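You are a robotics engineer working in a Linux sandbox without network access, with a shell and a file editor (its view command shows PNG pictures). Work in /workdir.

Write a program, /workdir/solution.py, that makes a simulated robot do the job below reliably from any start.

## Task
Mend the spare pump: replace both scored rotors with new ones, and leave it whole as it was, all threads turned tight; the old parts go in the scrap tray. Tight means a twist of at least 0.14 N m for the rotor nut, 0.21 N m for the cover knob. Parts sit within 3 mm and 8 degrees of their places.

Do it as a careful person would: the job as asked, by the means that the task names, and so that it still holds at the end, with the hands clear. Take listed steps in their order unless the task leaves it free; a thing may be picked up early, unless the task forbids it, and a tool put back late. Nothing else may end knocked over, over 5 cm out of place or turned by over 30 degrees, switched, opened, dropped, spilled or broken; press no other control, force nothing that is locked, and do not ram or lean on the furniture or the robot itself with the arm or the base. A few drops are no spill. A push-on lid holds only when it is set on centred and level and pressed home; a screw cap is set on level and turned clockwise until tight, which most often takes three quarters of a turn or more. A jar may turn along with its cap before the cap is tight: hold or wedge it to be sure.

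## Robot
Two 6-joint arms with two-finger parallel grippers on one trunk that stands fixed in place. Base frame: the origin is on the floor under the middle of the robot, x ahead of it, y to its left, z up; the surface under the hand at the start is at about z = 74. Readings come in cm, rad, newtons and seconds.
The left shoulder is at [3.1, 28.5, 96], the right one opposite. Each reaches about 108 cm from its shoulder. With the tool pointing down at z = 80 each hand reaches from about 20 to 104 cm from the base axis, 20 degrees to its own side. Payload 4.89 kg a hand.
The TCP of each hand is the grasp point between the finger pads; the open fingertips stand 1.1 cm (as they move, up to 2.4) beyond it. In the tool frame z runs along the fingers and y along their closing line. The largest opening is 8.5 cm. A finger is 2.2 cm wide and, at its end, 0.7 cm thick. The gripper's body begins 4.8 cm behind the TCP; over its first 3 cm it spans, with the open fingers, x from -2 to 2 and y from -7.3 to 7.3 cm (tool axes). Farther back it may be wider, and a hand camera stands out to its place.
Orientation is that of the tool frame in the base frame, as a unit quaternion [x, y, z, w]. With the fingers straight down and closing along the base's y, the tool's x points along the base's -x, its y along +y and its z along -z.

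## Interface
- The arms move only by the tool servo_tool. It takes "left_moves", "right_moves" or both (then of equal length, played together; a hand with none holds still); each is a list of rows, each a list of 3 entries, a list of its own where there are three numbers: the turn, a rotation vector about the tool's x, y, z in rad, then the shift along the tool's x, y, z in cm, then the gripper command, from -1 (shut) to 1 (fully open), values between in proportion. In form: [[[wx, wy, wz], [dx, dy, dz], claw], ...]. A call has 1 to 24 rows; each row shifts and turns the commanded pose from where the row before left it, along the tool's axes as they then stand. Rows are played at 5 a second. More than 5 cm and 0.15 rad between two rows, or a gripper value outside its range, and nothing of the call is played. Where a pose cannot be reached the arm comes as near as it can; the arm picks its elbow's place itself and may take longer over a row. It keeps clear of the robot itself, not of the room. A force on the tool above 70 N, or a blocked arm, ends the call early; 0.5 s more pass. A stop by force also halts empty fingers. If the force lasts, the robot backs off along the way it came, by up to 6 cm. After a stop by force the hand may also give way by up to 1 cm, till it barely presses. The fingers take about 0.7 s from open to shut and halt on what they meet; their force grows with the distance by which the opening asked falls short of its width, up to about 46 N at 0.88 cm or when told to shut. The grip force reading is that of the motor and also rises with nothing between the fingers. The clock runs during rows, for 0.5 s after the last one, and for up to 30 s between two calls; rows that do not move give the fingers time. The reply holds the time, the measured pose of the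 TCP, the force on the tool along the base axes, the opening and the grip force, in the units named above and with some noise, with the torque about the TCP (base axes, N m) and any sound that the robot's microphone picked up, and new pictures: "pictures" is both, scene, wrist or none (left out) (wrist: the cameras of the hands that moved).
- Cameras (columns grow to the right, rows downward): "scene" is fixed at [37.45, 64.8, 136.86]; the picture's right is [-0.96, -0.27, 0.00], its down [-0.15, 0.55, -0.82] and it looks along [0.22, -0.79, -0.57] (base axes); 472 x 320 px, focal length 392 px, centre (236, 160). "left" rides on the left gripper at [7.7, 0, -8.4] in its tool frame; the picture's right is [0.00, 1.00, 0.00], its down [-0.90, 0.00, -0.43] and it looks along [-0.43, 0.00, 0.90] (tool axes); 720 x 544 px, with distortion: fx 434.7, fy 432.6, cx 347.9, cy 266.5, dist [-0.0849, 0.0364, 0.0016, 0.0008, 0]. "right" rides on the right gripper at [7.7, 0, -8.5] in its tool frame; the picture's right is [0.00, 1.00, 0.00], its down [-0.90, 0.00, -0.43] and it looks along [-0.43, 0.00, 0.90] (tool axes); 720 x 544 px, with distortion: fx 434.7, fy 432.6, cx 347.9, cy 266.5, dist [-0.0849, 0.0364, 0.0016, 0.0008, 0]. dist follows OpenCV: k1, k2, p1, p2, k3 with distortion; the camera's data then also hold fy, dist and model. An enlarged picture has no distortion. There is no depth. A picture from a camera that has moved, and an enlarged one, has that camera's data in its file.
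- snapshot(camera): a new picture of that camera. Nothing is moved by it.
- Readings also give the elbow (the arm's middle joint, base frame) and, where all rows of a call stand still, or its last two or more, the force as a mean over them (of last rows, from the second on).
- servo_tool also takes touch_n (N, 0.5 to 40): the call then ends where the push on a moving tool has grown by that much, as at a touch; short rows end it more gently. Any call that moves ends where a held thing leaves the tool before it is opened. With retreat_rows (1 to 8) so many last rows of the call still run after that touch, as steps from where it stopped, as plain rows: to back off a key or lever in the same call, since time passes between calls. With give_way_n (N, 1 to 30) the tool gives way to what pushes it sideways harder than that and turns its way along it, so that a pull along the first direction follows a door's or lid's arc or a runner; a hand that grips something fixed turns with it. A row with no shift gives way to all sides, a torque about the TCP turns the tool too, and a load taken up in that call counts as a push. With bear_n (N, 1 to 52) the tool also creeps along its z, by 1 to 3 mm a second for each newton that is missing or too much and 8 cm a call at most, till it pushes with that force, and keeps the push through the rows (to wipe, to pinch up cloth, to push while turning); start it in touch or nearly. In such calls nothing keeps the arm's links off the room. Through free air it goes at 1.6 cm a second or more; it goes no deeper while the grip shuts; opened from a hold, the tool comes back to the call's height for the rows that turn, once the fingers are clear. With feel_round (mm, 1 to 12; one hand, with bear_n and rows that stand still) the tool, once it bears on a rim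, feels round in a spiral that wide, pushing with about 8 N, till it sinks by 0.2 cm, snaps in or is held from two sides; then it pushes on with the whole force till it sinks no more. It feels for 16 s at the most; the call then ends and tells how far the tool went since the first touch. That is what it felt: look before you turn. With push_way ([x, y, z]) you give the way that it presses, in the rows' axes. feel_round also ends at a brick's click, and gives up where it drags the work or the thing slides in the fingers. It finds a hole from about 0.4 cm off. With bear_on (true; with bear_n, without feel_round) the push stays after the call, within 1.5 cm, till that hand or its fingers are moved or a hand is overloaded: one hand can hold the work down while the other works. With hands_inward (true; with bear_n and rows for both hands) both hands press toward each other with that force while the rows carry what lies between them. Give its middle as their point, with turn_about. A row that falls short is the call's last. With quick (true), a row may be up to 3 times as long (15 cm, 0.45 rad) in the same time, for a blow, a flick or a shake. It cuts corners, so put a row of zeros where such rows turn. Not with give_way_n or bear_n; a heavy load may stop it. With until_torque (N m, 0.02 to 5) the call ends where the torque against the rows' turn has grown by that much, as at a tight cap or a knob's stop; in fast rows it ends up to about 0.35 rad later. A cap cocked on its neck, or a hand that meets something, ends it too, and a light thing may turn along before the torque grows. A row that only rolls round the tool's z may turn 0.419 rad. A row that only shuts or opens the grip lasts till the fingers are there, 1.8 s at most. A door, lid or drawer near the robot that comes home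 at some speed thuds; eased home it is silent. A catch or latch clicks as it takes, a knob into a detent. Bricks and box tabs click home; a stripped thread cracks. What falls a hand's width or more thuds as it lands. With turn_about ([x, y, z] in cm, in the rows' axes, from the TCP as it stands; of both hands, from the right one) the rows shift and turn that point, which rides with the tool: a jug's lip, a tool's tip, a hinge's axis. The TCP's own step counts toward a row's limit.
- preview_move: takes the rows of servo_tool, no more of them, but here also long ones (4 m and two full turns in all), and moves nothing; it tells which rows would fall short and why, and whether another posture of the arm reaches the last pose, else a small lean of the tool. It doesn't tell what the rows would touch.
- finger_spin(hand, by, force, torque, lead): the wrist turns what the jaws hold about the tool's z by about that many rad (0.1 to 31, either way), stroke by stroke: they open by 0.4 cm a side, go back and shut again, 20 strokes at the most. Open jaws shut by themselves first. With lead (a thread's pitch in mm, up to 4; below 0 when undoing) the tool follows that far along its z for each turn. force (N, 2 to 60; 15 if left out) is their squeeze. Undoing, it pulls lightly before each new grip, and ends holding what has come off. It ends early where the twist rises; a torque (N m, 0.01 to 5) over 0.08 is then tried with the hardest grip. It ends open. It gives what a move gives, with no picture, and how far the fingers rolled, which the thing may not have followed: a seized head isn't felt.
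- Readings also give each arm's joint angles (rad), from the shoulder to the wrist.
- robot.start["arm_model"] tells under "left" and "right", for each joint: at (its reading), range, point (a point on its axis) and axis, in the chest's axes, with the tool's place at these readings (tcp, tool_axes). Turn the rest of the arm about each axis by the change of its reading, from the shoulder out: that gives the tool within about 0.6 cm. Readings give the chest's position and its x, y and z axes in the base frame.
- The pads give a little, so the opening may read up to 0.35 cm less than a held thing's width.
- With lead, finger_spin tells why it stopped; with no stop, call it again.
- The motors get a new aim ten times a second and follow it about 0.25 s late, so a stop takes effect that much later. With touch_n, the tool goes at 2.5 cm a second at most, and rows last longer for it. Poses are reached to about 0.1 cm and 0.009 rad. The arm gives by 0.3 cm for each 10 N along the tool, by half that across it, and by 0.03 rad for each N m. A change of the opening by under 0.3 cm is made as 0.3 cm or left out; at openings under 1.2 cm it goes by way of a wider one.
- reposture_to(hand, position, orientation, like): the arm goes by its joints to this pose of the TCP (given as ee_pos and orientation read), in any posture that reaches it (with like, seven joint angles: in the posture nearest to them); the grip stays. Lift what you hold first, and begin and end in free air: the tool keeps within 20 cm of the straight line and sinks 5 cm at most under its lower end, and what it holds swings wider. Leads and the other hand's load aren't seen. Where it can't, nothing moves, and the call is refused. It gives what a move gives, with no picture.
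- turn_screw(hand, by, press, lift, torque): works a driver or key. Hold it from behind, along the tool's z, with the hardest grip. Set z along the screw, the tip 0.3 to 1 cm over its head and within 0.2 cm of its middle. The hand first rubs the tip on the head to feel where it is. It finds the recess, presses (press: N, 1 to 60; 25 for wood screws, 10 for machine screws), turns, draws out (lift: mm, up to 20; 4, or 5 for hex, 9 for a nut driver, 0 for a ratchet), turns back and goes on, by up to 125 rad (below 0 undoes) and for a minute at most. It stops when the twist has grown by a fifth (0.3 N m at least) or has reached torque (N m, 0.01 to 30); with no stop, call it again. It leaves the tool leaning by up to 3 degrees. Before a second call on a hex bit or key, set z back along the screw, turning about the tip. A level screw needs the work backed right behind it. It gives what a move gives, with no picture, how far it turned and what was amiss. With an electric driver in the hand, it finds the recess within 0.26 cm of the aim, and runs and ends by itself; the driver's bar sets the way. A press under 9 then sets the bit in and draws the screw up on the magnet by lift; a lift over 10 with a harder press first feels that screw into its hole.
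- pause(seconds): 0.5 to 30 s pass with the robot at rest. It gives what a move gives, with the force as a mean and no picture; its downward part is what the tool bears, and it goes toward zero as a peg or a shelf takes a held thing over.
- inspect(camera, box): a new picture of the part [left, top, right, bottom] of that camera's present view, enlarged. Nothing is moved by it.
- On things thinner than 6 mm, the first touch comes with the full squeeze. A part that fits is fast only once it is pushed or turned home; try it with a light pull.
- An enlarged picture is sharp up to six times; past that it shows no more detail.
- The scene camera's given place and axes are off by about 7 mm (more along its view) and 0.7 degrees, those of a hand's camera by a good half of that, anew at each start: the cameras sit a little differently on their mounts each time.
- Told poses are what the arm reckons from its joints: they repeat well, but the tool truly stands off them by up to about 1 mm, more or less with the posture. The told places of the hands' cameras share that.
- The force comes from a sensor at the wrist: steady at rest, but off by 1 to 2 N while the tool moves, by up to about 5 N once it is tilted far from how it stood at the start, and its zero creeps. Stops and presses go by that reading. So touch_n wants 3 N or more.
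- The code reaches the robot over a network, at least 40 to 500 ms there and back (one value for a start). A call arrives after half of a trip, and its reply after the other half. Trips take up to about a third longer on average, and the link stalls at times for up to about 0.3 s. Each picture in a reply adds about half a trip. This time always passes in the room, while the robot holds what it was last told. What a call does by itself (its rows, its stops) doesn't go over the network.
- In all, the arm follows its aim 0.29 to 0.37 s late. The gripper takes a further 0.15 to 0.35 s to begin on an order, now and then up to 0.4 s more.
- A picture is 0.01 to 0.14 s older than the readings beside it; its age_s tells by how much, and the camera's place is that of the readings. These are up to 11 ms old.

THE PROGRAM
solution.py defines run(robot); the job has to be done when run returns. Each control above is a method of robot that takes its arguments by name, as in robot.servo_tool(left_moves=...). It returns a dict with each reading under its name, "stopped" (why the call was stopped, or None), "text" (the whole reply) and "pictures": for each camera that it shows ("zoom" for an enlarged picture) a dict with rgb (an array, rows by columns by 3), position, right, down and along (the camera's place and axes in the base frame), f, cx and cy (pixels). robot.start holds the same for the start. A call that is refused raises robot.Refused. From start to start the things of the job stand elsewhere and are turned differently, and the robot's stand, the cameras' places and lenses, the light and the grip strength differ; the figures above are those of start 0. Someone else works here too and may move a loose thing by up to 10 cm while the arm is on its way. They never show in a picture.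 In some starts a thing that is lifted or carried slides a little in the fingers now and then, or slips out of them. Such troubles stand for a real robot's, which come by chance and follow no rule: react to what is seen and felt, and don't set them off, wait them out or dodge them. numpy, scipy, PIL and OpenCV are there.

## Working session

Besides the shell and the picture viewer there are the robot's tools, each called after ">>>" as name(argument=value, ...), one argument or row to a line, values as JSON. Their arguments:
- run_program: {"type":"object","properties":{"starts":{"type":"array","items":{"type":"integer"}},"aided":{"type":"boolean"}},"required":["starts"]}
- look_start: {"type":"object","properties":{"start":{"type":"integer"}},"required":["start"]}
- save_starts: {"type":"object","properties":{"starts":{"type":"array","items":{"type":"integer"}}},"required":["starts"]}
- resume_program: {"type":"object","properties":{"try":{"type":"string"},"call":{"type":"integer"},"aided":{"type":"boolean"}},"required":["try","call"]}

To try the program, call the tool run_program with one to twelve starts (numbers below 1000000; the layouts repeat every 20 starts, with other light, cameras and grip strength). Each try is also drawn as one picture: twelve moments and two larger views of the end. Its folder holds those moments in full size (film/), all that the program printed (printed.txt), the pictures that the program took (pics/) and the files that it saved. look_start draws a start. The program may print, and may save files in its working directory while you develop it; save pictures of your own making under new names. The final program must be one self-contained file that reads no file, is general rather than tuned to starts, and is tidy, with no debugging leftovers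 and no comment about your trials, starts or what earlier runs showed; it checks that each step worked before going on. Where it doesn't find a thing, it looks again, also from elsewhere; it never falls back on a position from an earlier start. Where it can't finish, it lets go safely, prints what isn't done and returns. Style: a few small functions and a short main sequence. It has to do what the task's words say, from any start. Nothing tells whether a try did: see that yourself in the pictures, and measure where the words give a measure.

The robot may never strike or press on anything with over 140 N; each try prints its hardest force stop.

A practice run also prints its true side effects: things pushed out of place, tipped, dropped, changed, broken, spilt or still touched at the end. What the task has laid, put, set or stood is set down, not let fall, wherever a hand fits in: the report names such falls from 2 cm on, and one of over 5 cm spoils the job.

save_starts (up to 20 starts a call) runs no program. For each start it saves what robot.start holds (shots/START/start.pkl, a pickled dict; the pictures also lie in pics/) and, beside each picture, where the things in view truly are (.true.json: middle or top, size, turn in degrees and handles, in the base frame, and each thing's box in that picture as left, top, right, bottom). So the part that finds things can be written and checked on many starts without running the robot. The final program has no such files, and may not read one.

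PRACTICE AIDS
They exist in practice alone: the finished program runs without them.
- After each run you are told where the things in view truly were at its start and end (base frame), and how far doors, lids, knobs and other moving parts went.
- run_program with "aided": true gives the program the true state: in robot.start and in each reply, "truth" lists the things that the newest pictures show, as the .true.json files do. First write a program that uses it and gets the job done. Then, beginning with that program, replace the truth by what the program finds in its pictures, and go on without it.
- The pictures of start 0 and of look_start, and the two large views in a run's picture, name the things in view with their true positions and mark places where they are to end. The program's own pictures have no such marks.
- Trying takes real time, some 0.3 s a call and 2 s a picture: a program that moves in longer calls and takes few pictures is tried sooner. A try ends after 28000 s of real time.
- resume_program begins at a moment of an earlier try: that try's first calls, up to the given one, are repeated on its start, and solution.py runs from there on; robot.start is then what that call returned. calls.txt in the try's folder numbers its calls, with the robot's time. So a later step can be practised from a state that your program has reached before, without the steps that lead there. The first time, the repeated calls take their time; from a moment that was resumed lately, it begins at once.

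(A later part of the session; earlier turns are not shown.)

```bash
cd /workdir && cat > solution.py <<'E'
import sys; sys.path.insert(0,'/workdir')
import dev
run=dev.run
E
cut -c1-230 runs/012_start4/log.txt | sed -n 1,140p
```

```text
===== get_bearings after call 0
  1    1.8 r survey>use>fly>go x5 [ 52.   -36.01 104.02] y-0.1 t0.0 e[ 0.   -0.01  0.02] F[0.2 0.1 0.2] Tz0.0 g8.53   
  2    3.7 l survey>look>fly>go x5 [ 54.96  16.02 107.97] y-0.1 t20.0 e[-0.04  0.02 -0.03] F[-0.9  0.1  1.5] Tz0.04 g8.53   
  3    3.7 snapshot {'camera': 'left'} get_bearings>survey>look
  4    6.4 l survey>look>fly>go x7 [ 72.99  21.06 107.99] y-0.0 t20.0 e[-0.01  0.06 -0.01] F[-0.8 -0.1  0.3] Tz0.04 g8.53   
  5    6.4 snapshot {'camera': 'left'} get_bearings>survey>look
  6    8.9 l survey>look>fly>go x6 [ 73.95   4.03 104.92] y0.0 t0.4 e[-0.05  0.03 -0.08] F[-0.1  0.  -0.2] Tz0.0 g8.53   
  7    8.9 snapshot {'camera': 'left'} get_bearings>survey>look
  8   12.3 l survey>use>fly>go x11 [ 52.    35.99 103.99] y-0.0 t0.2 e[-0.   -0.01 -0.01] F[-0.4 -0.5 -0.2] Tz-0.01 g8.53   
  9   14.6 r survey>look>fly>go x7 [ 54.98 -15.97 107.93] y0.1 t20.1 e[-0.02  0.03 -0.07] F[ 0.3 -0.3  0.2] Tz-0.02 g8.53   
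 10   14.6 snapshot {'camera': 'right'} get_bearings>survey>look
 11   17.2 r survey>look>fly>go x7 [ 72.99 -21.01 107.97] y0.1 t20.3 e[-0.01 -0.01 -0.03] F[-0.1  0.1 -0.3] Tz0.0 g8.53   
 12   17.2 snapshot {'camera': 'right'} get_bearings>survey>look
 13   19.7 r survey>look>fly>go x6 [ 73.95  -4.01 105.02] y-0.0 t0.1 e[-0.05 -0.01  0.02] F[ 0.2 -0.1  0. ] Tz0.0 g8.53   
 14   19.7 snapshot {'camera': 'right'} get_bearings>survey>look
      fit cover knob 0.66 c0.81 [61.61  7.41 82.3 ] y2.8 t0.0 | d[0.11 0.11 0.05] dy0 T0
      fit cover knob 0.73 c0.64 [61.59 -6.31 82.3 ] y9.5 t0.0 | d[ 0.09 -0.01  0.05] dy0 T0
      fit cover knob 0.24 c0.18 [71.21  7.24 82.3 ] y-4.7 t0.0 | d[ 9.71 -0.06  0.05] dy0 T0
      fit cover knob 0.24 c0.25 [72.58  8.73 82.3 ] y1.4 t0.0 | d[11.08  1.43  0.05] dy0 T0
      fit cover knob 0.24 c0.09 [71.3  13.34 82.3 ] y4.6 t0.0 | d[9.8  6.04 0.05] dy0 T0
      fit cover knob 0.25 c0.07 [72.8  19.82 82.3 ] y5.2 t0.0 | d[11.3  12.52  0.05] dy0 T0
      fit cover knob 0.27 c-0.02 [74.57 20.9  82.3 ] y3.1 t0.0 | d[13.07 13.6   0.05] dy0 T0
      fit cover knob 0.73 c0.81 [61.45  7.36 82.3 ] y-0.3 t0.0 | d[-0.05  0.06  0.05] dy0 T0
      fit cover knob 0.16 c0.09 [62.31 -2.42 82.3 ] y-4.4 t0.0 | d[0.81 3.88 0.05] dy0 T0
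      fit cover knob 0.28 c-0.01 [68.29  5.71 82.3 ] y2.7 t0.0 | d[ 6.79 -1.59  0.05] dy0 T0
      fit cover knob 0.31 c0.09 [67.43  2.07 82.3 ] y-2.2 t0.0 | d[ 5.93 -5.23  0.05] dy0 T0
      fit cover knob 0.37 c-0.01 [76.46  8.26 82.3 ] y0.3 t0.0 | d[14.96  0.96  0.05] dy0 T0
      fit cover knob 0.36 c0.08 [75.3  21.15 82.3 ] y1.1 t0.0 | d[13.8  13.85  0.05] dy0 T0
      fit cover knob 0.31 c0.13 [76.31 -1.89 82.3 ] y0.2 t0.0 | d[14.81  4.41  0.05] dy0 T0
      fit cover knob 0.23 c0.14 [77.94 14.31 82.3 ] y6.6 t0.0 | d[16.44  7.01  0.05] dy0 T0
      fit cover knob 0.30 c0.14 [77.3   1.85 82.3 ] y-5.9 t0.0 | d[15.8  -5.45  0.05] dy0 T0
      fit cover knob 0.32 c0.20 [90.01 24.28 82.3 ] y0.1 t0.0 | d[28.51 16.98  0.05] dy0 T0
      fit cover knob 0.22 c-0.29 [92.41  6.57 82.3 ] y-3.8 t0.0 | d[30.91 -0.73  0.05] dy0 T0
      fit cover knob 0.32 c0.07 [90.72 24.39 82.3 ] y0.4 t0.0 | d[29.22 17.09  0.05] dy0 T0
      fit cover knob 0.27 c0.04 [67.08  1.95 82.3 ] y4.8 t0.0 | d[ 5.58 -5.35  0.05] dy0 T0
      fit cover knob 0.32 c0.08 [67.07  0.2  82.3 ] y3.2 t0.0 | d[5.57 6.5  0.05] dy0 T0
      fit cover knob 0.31 c0.13 [74.05  5.65 82.3 ] y-0.3 t0.0 | d[12.55 -1.65  0.05] dy0 T0
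      fit cover knob 0.20 c0.09 [72.76 18.12 82.3 ] y2.5 t0.0 | d[11.26 10.82  0.05] dy0 T0
      fit cover knob 0.27 c0.06 [74.71 12.03 82.3 ] y-3.5 t0.0 | d[13.21  4.73  0.05] dy0 T0
      fit cover knob 0.22 c0.16 [75.17 20.2  82.3 ] y-3.1 t0.0 | d[13.67 12.9   0.05] dy0 T0
      fit cover knob 0.31 c0.20 [75.55 -3.8  82.3 ] y-3.5 t0.0 | d[14.05  2.5   0.05] dy0 T0
      fit cover knob 0.35 c0.02 [76.75  3.16 82.3 ] y5.5 t0.0 | d[15.25 -4.14  0.05] dy0 T0
      fit cover knob 0.25 c-0.02 [75.72  1.14 82.3 ] y-1.4 t0.0 | d[14.22 -6.16  0.05] dy0 T0
      fit cover knob 0.26 c0.23 [77.09 13.01 82.3 ] y3.9 t0.0 | d[15.59  5.71  0.05] dy0 T0
      fit cover knob 0.25 c0.17 [ 77.42 -12.49  82.3 ] y3.3 t0.0 | d[15.92 -6.19  0.05] dy0 T0
      fit cover knob 0.24 c0.17 [82.32  0.9  82.3 ] y-2.1 t0.0 | d[20.82 -6.4   0.05] dy0 T0
      fit cover knob 0.18 c0.07 [ 89.88 -21.55  82.3 ] y5.4 t0.0 | d[ 28.38 -15.25   0.05] dy0 T0
      fit cover knob 0.35 c0.28 [102.09   2.27  82.3 ] y-0.5 t0.0 | d[40.59 -5.03  0.05] dy0 T0
      fit cover knob 0.37 c0.03 [102.68  19.63  82.3 ] y-0.0 t0.0 | d[41.18 12.33  0.05] dy0 T0
      fit cover knob 0.36 c0.04 [106.83  18.05  82.3 ] y-0.3 t0.0 | d[45.33 10.75  0.05] dy0 T0
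      fit cover knob 0.35 c0.24 [107.57  12.72  82.3 ] y1.8 t0.0 | d[46.07  5.42  0.05] dy0 T0
      fit cover knob 0.32 c0.11 [60.9  -9.26 82.3 ] y-6.2 t0.0 | d[-0.6  -2.96  0.05] dy0 T0
      fit cover knob 0.29 c0.10 [ 61.75 -28.36  82.3 ] y3.3 t0.0 | d[  0.25 -22.06   0.05] dy0 T0
      fit cover knob 0.68 c0.67 [61.56 -6.55 82.3 ] y-0.9 t0.0 | d[ 0.06 -0.25  0.05] dy0 T0
      fit cover knob 0.69 c0.64 [61.57  6.98 82.3 ] y4.7 t0.0 | d[ 0.07 -0.32  0.05] dy0 T0
      fit cover knob 0.31 c0.26 [73.53 -7.38 82.3 ] y-0.2 t0.0 | d[12.03 -1.08  0.05] dy0 T0
      fit cover knob 0.24 c-0.07 [ 73.46 -17.62  82.3 ] y0.0 t0.0 | d[ 11.96 -11.32   0.05] dy0 T0
      fit cover knob 0.73 c0.20 [61.7  -6.43 82.3 ] y-6.6 t0.0 | d[ 0.2  -0.13  0.05] dy0 T0
      fit cover knob 0.73 c0.20 [61.69 -6.44 82.3 ] y-7.4 t0.0 | d[ 0.19 -0.14  0.05] dy0 T0
      fit cover knob 0.20 c0.20 [62.13  5.89 82.3 ] y-5.0 t0.0 | d[ 0.63 -1.41  0.05] dy0 T0
      fit cover knob 0.23 c-0.04 [62.33  3.11 82.3 ] y0.4 t0.0 | d[ 0.83 -4.19  0.05] dy0 T0
      fit cover knob 0.34 c0.13 [66.1  -9.39 82.3 ] y6.6 t0.0 | d[ 4.6  -3.09  0.05] dy0 T0
      fit cover knob 0.35 c-0.01 [65.59 -8.6  82.3 ] y3.5 t0.0 | d[ 4.09 -2.3   0.05] dy0 T0
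      fit cover knob 0.31 c0.06 [74.43  3.76 82.3 ] y1.6 t0.0 | d[12.93 -3.54  0.05] dy0 T0
      fit cover knob 0.28 c0.20 [76.28 -8.78 82.3 ] y2.6 t0.0 | d[14.78 -2.48  0.05] dy0 T0
      fit cover knob 0.26 c-0.05 [77.22  4.21 82.3 ] y3.2 t0.0 | d[15.72 -3.09  0.05] dy0 T0
      fit cover knob 0.31 c0.19 [77.22 -2.34 82.3 ] y-2.2 t0.0 | d[15.72  3.96  0.05] dy0 T0
      fit cover knob 0.32 c0.23 [ 80.18 -16.86  82.3 ] y-1.1 t0.0 | d[ 18.68 -10.56   0.05] dy0 T0
      fit cover knob 0.33 c0.03 [67.41 -1.04 82.3 ] y3.9 t0.0 | d[5.91 5.26 0.05] dy0 T0
      fit cover knob 0.29 c-0.01 [67.37  0.26 82.3 ] y-1.4 t0.0 | d[5.87 6.56 0.05] dy0 T0
      fit cover knob 0.15 c0.01 [ 74.48 -24.47  82.3 ] y-0.2 t0.0 | d[ 12.98 -18.17   0.05] dy0 T0
      fit cover knob 0.29 c0.07 [75.14  4.29 82.3 ] y-1.0 t0.0 | d[13.64 -3.01  0.05] dy0 T0
      fit cover knob 0.21 c0.15 [75.33 18.99 82.3 ] y-1.7 t0.0 | d[13.83 11.69  0.05] dy0 T0
      fit cover knob 0.35 c0.23 [75.59 -5.83 82.3 ] y2.2 t0.0 | d[14.09  0.47  0.05] dy0 T0
      fit cover knob 0.24 c0.23 [76.74 -0.61 82.3 ] y5.3 t0.0 | d[15.24  5.69  0.05] dy0 T0
      fit cover knob 0.28 c0.14 [77.35  6.78 82.3 ] y0.2 t0.0 | d[15.85 -0.52  0.05] dy0 T0
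      fit cover knob 0.24 c0.14 [77.22 12.41 82.3 ] y0.3 t0.0 | d[15.72  5.11  0.05] dy0 T0
      fit cover knob 0.28 c0.17 [ 77.53 -14.43  82.3 ] y-5.4 t0.0 | d[16.03 -8.13  0.05] dy0 T0
      fit cover knob 0.31 c0.29 [ 82.36 -10.89  82.3 ] y-0.9 t0.0 | d[20.86 -4.59  0.05] dy0 T0
      fit cover knob 0.28 c0.33 [ 79.99 -15.22  82.3 ] y1.9 t0.0 | d[18.49 -8.92  0.05] dy0 T0
      fit cover knob 0.32 c0.11 [81.83 -6.36 82.3 ] y1.4 t0.0 | d[20.33 -0.06  0.05] dy0 T0
      fit cover knob 0.32 c0.29 [ 82.37 -10.87  82.3 ] y0.4 t0.0 | d[20.87 -4.57  0.05] dy0 T0
      fit cover knob 0.31 c-0.10 [ 92.94 -15.43  82.3 ] y-0.9 t0.0 | d[31.44 -9.13  0.05] dy0 T0
      fit cover knob 0.29 c0.37 [97.53 23.62 82.3 ] y-2.3 t0.0 | d[36.03 16.32  0.05] dy0 T0
      fit cover knob 0.33 c0.33 [100.62   6.94  82.3 ] y10.9 t0.0 | d[39.12 -0.36  0.05] dy0 T0
      fit cover knob 0.31 c0.31 [104.86  -9.27  82.3 ] y2.1 t0.0 | d[43.36 -2.97  0.05] dy0 T0
      fit new rotor 0.68 c0.88 [48.62 13.36 74.  ] y88.5 t0.0 | d[-0.08  0.16  0.  ] dy-1 T0
      fit new rotor 0.70 c0.79 [49.96 28.97 74.  ] y118.9 t0.0 | d[-0.04  0.47  0.  ] dy-0 T0
      fit new rotor 0.48 c0.63 [48.54 13.43 74.  ] y87.0 t0.0 | d[-0.16  0.23  0.  ] dy-2 T0
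      fit new rotor 0.61 c0.73 [49.8  28.93 74.  ] y120.3 t0.0 | d[-0.2   0.43  0.  ] dy1 T0
      fit new rotor 0.42 c0.49 [91.62 46.44 75.55] y-141.9 t90.0 | d[40.51 19.36 -0.25] dy-81 T0
      fit new rotor 0.39 c0.17 [90.01 18.43 75.55] y-157.2 t90.0 | d[39.32 -8.41 -0.25] dy84 T0
      fit new rotor 0.34 c-0.16 [97.64 11.17 75.55] y-154.1 t90.0 | d[48.15 -0.41 -0.25] dy-63 T0
      fit new rotor 0.52 c0.21 [115.82  48.58  75.55] y-136.0 t90.0 | d[64.57 21.38 -0.25] dy-75 T0
      fit new rotor 0.63 c-0.08 [121.92  15.27  75.55] y-168.2 t90.0 | d[ 71.55 -11.47  -0.25] dy73 T0
      fit new rotor 0.66 c0.68 [48.71 12.95 74.  ] y88.6 t0.0 | d[ 0.01 -0.25  0.  ] dy-0 T0
      fit new rotor 0.37 c0.47 [49.96 12.4  75.55] y-63.3 t90.0 | d[-0.35 -1.6  -0.25] dy28 T0
      fit new rotor 0.17 c-0.07 [ 99.73 -30.01  75.55] y-93.7 t90.0 | d[ 49.23 -43.09  -0.25] dy-3 T0
      fit new rotor 0.68 c0.88 [48.62 13.36 74.  ] y88.5 t0.0 | d[-0.08  0.16  0.  ] dy-1 T0
      fit new rotor 0.70 c0.79 [49.96 28.97 74.  ] y118.9 t0.0 | d[-0.04  0.47  0.  ] dy-0 T0
      fit new rotor 0.48 c0.63 [48.54 13.43 74.  ] y87.0 t0.0 | d[-0.16  0.23  0.  ] dy-2 T0
      fit new rotor 0.61 c0.73 [49.8  28.93 74.  ] y120.3 t0.0 | d[-0.2   0.43  0.  ] dy1 T0
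      fit new rotor 0.42 c0.49 [91.62 46.44 75.55] y-141.9 t90.0 | d[40.51 19.36 -0.25] dy-81 T0
      fit new rotor 0.39 c0.17 [90.01 18.43 75.55] y-157.2 t90.0 | d[39.32 -8.41 -0.25] dy84 T0
      fit new rotor 0.34 c-0.16 [97.64 11.17 75.55] y-154.1 t90.0 | d[48.15 -0.41 -0.25] dy-63 T0
      fit new rotor 0.52 c0.21 [115.82  48.58  75.55] y-136.0 t90.0 | d[64.57 21.38 -0.25] dy-75 T0
      fit new rotor 0.63 c-0.08 [121.92  15.27  75.55] y-168.2 t90.0 | d[ 71.55 -11.47  -0.25] dy73 T0
      fit new rotor 0.66 c0.68 [48.71 12.95 74.  ] y88.6 t0.0 | d[ 0.01 -0.25  0.  ] dy-0 T0
      fit new rotor 0.37 c0.47 [49.96 12.4  75.55] y-63.3 t90.0 | d[-0.35 -1.6  -0.25] dy28 T0
      fit new rotor 0.17 c-0.07 [ 99.73 -30.01  75.55] y-93.7 t90.0 | d[ 49.23 -43.09  -0.25] dy-3 T0
      fit scrap tray 0.65 c0.49 [ 70.8  -35.53  74.  ] y60.6 t0.0 | d[ 0.2  -0.23  0.  ] dy1 T0
      fit scrap tray 0.78 c0.96 [ 70.63 -35.4   74.  ] y60.2 t0.0 | d[ 0.03 -0.1   0.  ] dy0 T0
      fit scrap tray 0.30 c0.90 [ 70.73 -35.38  74.  ] y60.5 t0.0 | d[ 0.13 -0.08  0.  ] dy0 T0
 15   33.4 r calibrate>look>fly>go x6 [60.6   0.58 96.95] y-0.0 t0.2 e[ 0.    0.03 -0.05] F[-0.1 -0.1  0. ] Tz0.0 g8.53   
 16   33.4 snapshot {'camera': 'right'} get_bearings>calibrate>look
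 17   35.6 r get_bearings>calibrate>go x5 [57.77 -6.24 93.8 ] y0.1 t28.6 e[ 0.01  0.01 -0.02] F[ 0.5 -0.1  0.2] Tz0.03 g8.53   
 18   35.6 snapshot {'camera': 'right'} get_bearings>calibrate>look
 19   40.9 r get_bearings>calibrate>go x20 [61.63 -6.26 97.85] y-114.7 t0.1 e[ 0.04 -0.01  0.05] F[ 0.   0.4 -0.4] Tz-0.01 g8.53   
 20   40.9 snapshot {'camera': 'right'} get_bearings>calibrate>look
 21   42.7 r get_bearings>calibrate>go x3 [61.59 -6.31 90.75] y-114.7 t0.2 e[ 0.   -0.06 -0.05] F[0.1 0.2 0.5] Tz0.01 g8.53   
 22   42.7 snapshot {'camera': 'right'} get_bearings>calibrate>look
 23   45.4 r get_bearings>calibrate>go x7 [61.62 -6.26 90.78] y-0.0 t0.1 e[ 0.03 -0.01 -0.02] F[-0.2  0.3  0.1] Tz0.01 g8.53   
 24   45.4 snapshot {'camera': 'right'} get_bearings>calibrate>look
 25   48.0 r get_bearings>calibrate>go x7 [61.63 -6.26 90.76] y114.7 t0.2 e[ 0.04 -0.01 -0.04] F[ 0.1 -0.2  0.3] Tz0.0 g8.53   
 26   48.0 snapshot {'camera': 'right'} get_bearings>calibrate>look
 27   49.9 r get_bearings>calibrate>go x3 [61.62 -6.24 97.8 ] y114.7 t0.2 e[ 0.04  0.01 -0.  ] F[0.2 0.1 0. ] Tz0.0 g8.53   
 28   49.9 snapshot {'camera': 'right'} get_bearings>calibrate>look
      mount right [0.114, -0.426, -0.033] [-0.00331, -8e-05, -0.00367]
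## [28 50s] pump r [61.4   0.46 73.81] y90.1 t0.0
 29   55.5 r get_bearings>use>fly>go x15 [ 51.95 -36.04 103.97] y-0.1 t0.1 e[-0.05 -0.04 -0.03] F[0.1 0.3 0.1] Tz0.0 g8.53   
 30   58.5 l calibrate>look>fly>go x11 [60.61  0.5  96.94] y-0.0 t0.3 e[ 0.02 -0.05 -0.06] F[ 0.3  0.  -0.2] Tz0.0 g8.53   
 31   58.5 snapshot {'camera': 'left'} get_bearings>calibrate>look
 32   60.8 l get_bearings>calibrate>go x5 [57.8   7.36 93.87] y0.1 t28.9 e[0.03 0.01 0.05] F[ 1.3 -1.  -1.3] Tz0.05 g8.53   
 33   60.8 snapshot {'camera': 'left'} get_bearings>calibrate>look
 34   66.0 l get_bearings>calibrate>go x20 [61.66  7.36 97.85] y-114.7 t0.3 e[0.05 0.01 0.05] F[-0.1 -0.7 -0.3] Tz-0.01 g8.53   
 35   66.0 snapshot {'camera': 'left'} get_bearings>calibrate>look
 36   67.9 l get_bearings>calibrate>go x3 [61.62  7.29 90.8 ] y-114.7 t0.3 e[ 0.01 -0.06 -0.  ] F[0.  0.3 0.1] Tz0.01 g8.53   
 37   67.9 snapshot {'camera': 'left'} get_bearings>calibrate>look
 38   70.6 l get_bearings>calibrate>go x7 [61.6   7.37 90.82] y0.3 t0.1 e[-0.    0.02  0.02] F[ 0.1  0.5 -0.2] Tz0.0 g8.53   
 39   70.6 snapshot {'camera': 'left'} get_bearings>calibrate>look
```

>>> run_program(
  starts=[0,3,4,10,15,6],
  aided=true,
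)

```text
start 0: the program ran to its end; ended at 1355 s after 518 calls; force stops 0; side effects: none; picture: runs/013_start0/film.png
truly, at the start (base frame, cm): new rotor middle [49.4, 18.1, 75.8], turned -159.0 degrees; new rotor middle [68.9, 14.5, 75.8], turned -166.0 degrees; pump cover middle [71.5, 0.5, 83.3], turned -90.0 degrees; cover knob middle [71.5, 7.3, 84.5], turned -90.0 degrees; cover knob middle [71.5, -6.3, 84.5], turned -90.0 degrees; scrap tray top [67.4, -28.2, 74.4], turned -117.0 degrees; scrap tray middle [67.4, -28.2, 75.5], turned -117.0 degrees
truly, at the end (base frame, cm): pump cover middle [71.5, 0.5, 83.3], turned 90.0 degrees; cover knob middle [71.5, 7.3, 84.5], turned 64.0 degrees; cover knob middle [71.5, -6.3, 84.5], turned 88.0 degrees; scored rotor middle [70.9, -29.9, 76.2], turned 62.0 degrees; scored rotor middle [63.7, -26.4, 76.2], turned -118.0 degrees; scrap tray top [67.4, -28.2, 74.4], turned -117.0 degrees; scrap tray middle [67.4, -28.2, 75.5], turned -117.0 degrees
[28 54s] pump r [71.35  0.59 73.79] y90.3 t0.0
[43 79s] pump l [71.46  0.6  74.03] y90.0 t0.0
[211 582s] Trying again: the fingers missed the new rotor.
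[261 690s] Trying again: the rotor nut slid in the fingers.
[279 727s] Trying again: the rotor nut slid in the fingers.
[334 876s] Trying again: the rotor nut slid in the fingers.
[440 1166s] Trying again: the cover knob slid in the fingers.
[458 1202s] Trying again: the cover knob slid in the fingers.
[476 1238s] Trying again: the cover knob slid in the fingers.
[518 1355s] END cpu 39

start 3: the program ran to its end; ended at 1154 s after 426 calls; force stops 0; side effects: none; picture: runs/013_start3/film.png
truly, at the start (base frame, cm): new rotor middle [87.6, -3.3, 75.8], turned 34.0 degrees; new rotor middle [65.1, -8.3, 75.8], turned -18.0 degrees; pump cover middle [76.5, 0.5, 83.3], turned -90.0 degrees; cover knob middle [76.5, 7.3, 84.5], turned -90.0 degrees; cover knob middle [76.5, -6.3, 84.5], turned -90.0 degrees; scrap tray top [80.7, -26.6, 74.4], turned -105.0 degrees
truly, at the end (base frame, cm): pump cover middle [76.5, 0.4, 83.3], turned 90.0 degrees; cover knob middle [76.5, 7.3, 84.5], turned 68.0 degrees; cover knob middle [76.5, -6.3, 84.5], turned 65.0 degrees; scored rotor middle [84.5, -27.7, 76.2], turned -105.0 degrees; scored rotor middle [76.7, -25.6, 76.2], turned -105.0 degrees; scrap tray top [80.7, -26.6, 74.4], turned -105.0 degrees; scrap tray middle [80.7, -26.6, 75.5], turned -105.0 degrees
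[28 52s] pump r [76.5   0.51 74.01] y90.1 t0.0
[43 76s] pump l [76.46  0.53 73.99] y89.6 t0.0
[387 1043s] Trying again: the cover knob slid in the fingers.
[426 1154s] END cpu 34

start 4: the program ran to its end; ended at 229 s after 106 calls; force stops 0; side effects: none; picture: runs/013_start4/film.png
truly, at the start (base frame, cm): new rotor middle [50.0, 28.5, 75.8], turned 119.0 degrees; new rotor middle [48.7, 13.2, 75.8], turned 89.0 degrees; pump cover middle [61.5, 0.5, 83.3], turned -90.0 degrees; cover knob middle [61.5, 7.3, 84.5], turned -90.0 degrees; cover knob middle [61.5, -6.3, 84.5], turned -90.0 degrees; scrap tray top [70.6, -35.3, 74.4], turned -120.0 degrees; scrap tray middle [70.6, -35.3, 75.5], turned -120.0 degrees; pump leaflet middle [83.4, 2.6, 87.3], turned -77.0 degrees
truly, at the end (base frame, cm): new rotor middle [50.0, 28.5, 75.8], turned 119.0 degrees; new rotor middle [48.7, 13.2, 75.8], turned 89.0 degrees; pump cover middle [61.5, 0.5, 83.3], turned -90.0 degrees; cover knob middle [53.3, 24.7, 76.2], turned 101.0 degrees; cover knob middle [61.5, -6.3, 84.5], turned -90.0 degrees; scrap tray top [70.6, -35.3, 74.4], turned -120.0 degrees; scrap tray middle [70.6, -35.3, 75.5], turned -120.0 degrees; pump leaflet middle [83.4, 2.6, 87.3], turned -77.0 degrees
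[28 51s] pump r [61.4   0.46 73.83] y90.1 t0.0
[43 77s] pump l [61.4   0.54 73.98] y90.1 t0.0
[68 165s] Trying again: the cover knob slipped out of the fingers.
[88 205s] Trying again: tipped.
[92 210s] Trying again: tipped.
[96 215s] Trying again: tipped.
[100 220s] Trying again: tipped.
[104 225s] Trying again: tipped.
[106 229s] EXC in take_off cover knob 0 Mishap('take_off failed') cpu 31

start 10: the program ran to its end; ended at 1129 s after 453 calls; force stops 0; side effects: none; picture: runs/013_start10/film.png
truly, at the start (base frame, cm): new rotor middle [92.9, -11.1, 75.8], turned -85.0 degrees; new rotor middle [77.4, 18.3, 75.8], turned -111.0 degrees; pump cover middle [81.5, -4.5, 83.3], turned -90.0 degrees; cover knob middle [81.5, 2.3, 84.5], turned -90.0 degrees; cover knob middle [81.5, -11.3, 84.5], turned -90.0 degrees; scrap tray top [79.8, -29.9, 74.4], turned -93.0 degrees; scrap tray middle [79.8, -29.9, 75.5], turned -93.0 degrees
truly, at the end (base frame, cm): pump cover middle [81.5, -4.5, 83.3], turned -90.0 degrees; cover knob middle [81.5, 2.3, 84.5], turned 64.0 degrees; cover knob middle [81.5, -11.3, 84.5], turned 70.0 degrees; scored rotor middle [75.8, -29.6, 76.2], turned 86.0 degrees; scored rotor middle [83.7, -30.1, 76.2], turned -94.0 degrees; scrap tray top [79.8, -29.9, 74.4], turned -93.0 degrees; scrap tray middle [79.8, -29.9, 75.5], turned -93.0 degrees
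[27 44s] pump r [81.47 -4.45 73.89] y89.8 t0.0
[42 66s] pump l [81.47 -4.48 74.01] y90.0 t0.0
[252 614s] Trying again: the fingers missed the rotor nut.
[396 990s] Trying again: the cover knob slid in the fingers.
[414 1022s] Trying again: the cover knob slid in the fingers.
[453 1130s] END cpu 32

start 15: the program ran to its end; ended at 1214 s after 504 calls; force stops 0; side effects: none; picture: runs/013_start15/film.png
truly, at the start (base frame, cm): new rotor middle [72.0, 2.4, 75.8], turned 92.0 degrees; new rotor middle [75.8, 19.9, 75.8], turned -29.0 degrees; pump cover middle [81.5, 0.5, 83.3], turned -90.0 degrees; cover knob middle [81.5, 7.3, 84.5], turned -90.0 degrees; cover knob middle [81.5, -6.3, 84.5], turned -90.0 degrees; scrap tray top [79.1, -36.3, 74.4], turned -97.0 degrees; scrap tray middle [79.1, -36.3, 75.5], turned -97.0 degrees
truly, at the end (base frame, cm): pump cover middle [81.6, 0.5, 83.3], turned 90.0 degrees; cover knob middle [68.9, 10.0, 76.2], turned -69.0 degrees; cover knob middle [69.0, -10.0, 76.2], turned -104.0 degrees; scored rotor middle [83.0, -36.6, 76.2], turned 83.0 degrees; scored rotor middle [75.0, -35.8, 76.2], turned -97.0 degrees; scrap tray top [79.1, -36.3, 74.4], turned -97.0 degrees; scrap tray middle [79.1, -36.3, 75.5], turned -97.0 degrees; pump leaflet middle [105.6, -7.4, 87.3], turned -83.0 degrees
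[27 47s] pump r [81.37  0.48 73.78] y90.4 t0.0
[42 72s] pump l [81.39  0.49 73.95] y89.9 t0.0
[209 556s] Trying again: the fingers missed the new rotor.
[261 664s] Trying again: the rotor nut slid in the fingers.
[279 700s] Trying again: the rotor nut slid in the fingers.
[340 849s] Trying again: the rotor nut slid in the fingers.
[412 1039s] Trying again: the cover knob slid in the fingers.
[430 1074s] Trying again: the cover knob slid in the fingers.
[448 1108s] Trying again: the cover knob slid in the fingers.
[466 1143s] Trying again: the cover knob slid in the fingers.
[484 1178s] Trying again: the cover knob slid in the fingers.
[502 1212s] Trying again: the cover knob slid in the fingers.
[504 1214s] EXC in put_on cover knob 0 Mishap('put_on failed') cpu 38

start 6: the program did not end by itself; ended at 656 s after 336 calls; force stops 0; side effects: none; picture: runs/013_start6/film.png
truly, at the start (base frame, cm): new rotor middle [68.5, 14.5, 75.8], turned -101.0 degrees; new rotor middle [92.8, 19.3, 75.8], turned -159.0 degrees; pump cover middle [81.5, 0.5, 83.3], turned -90.0 degrees; cover knob middle [81.5, 7.3, 84.5], turned -90.0 degrees; cover knob middle [81.5, -6.3, 84.5], turned -90.0 degrees; scrap tray top [75.9, -21.2, 74.4], turned -109.0 degrees; scrap tray middle [75.9, -21.2, 75.5], turned -109.0 degrees
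truly, at the end (base frame, cm): new rotor middle [68.5, 14.5, 75.8], turned -101.0 degrees; new rotor middle [92.8, 19.3, 75.8], turned -159.0 degrees; pump cover middle [81.5, 0.5, 83.3], turned -90.0 degrees; cover knob middle [67.1, 5.0, 76.2], turned -71.0 degrees; cover knob middle [68.1, -7.0, 76.2], turned -104.0 degrees; scrap tray top [75.9, -21.2, 74.4], turned -109.0 degrees; scrap tray middle [75.9, -21.2, 75.5], turned -109.0 degrees
```

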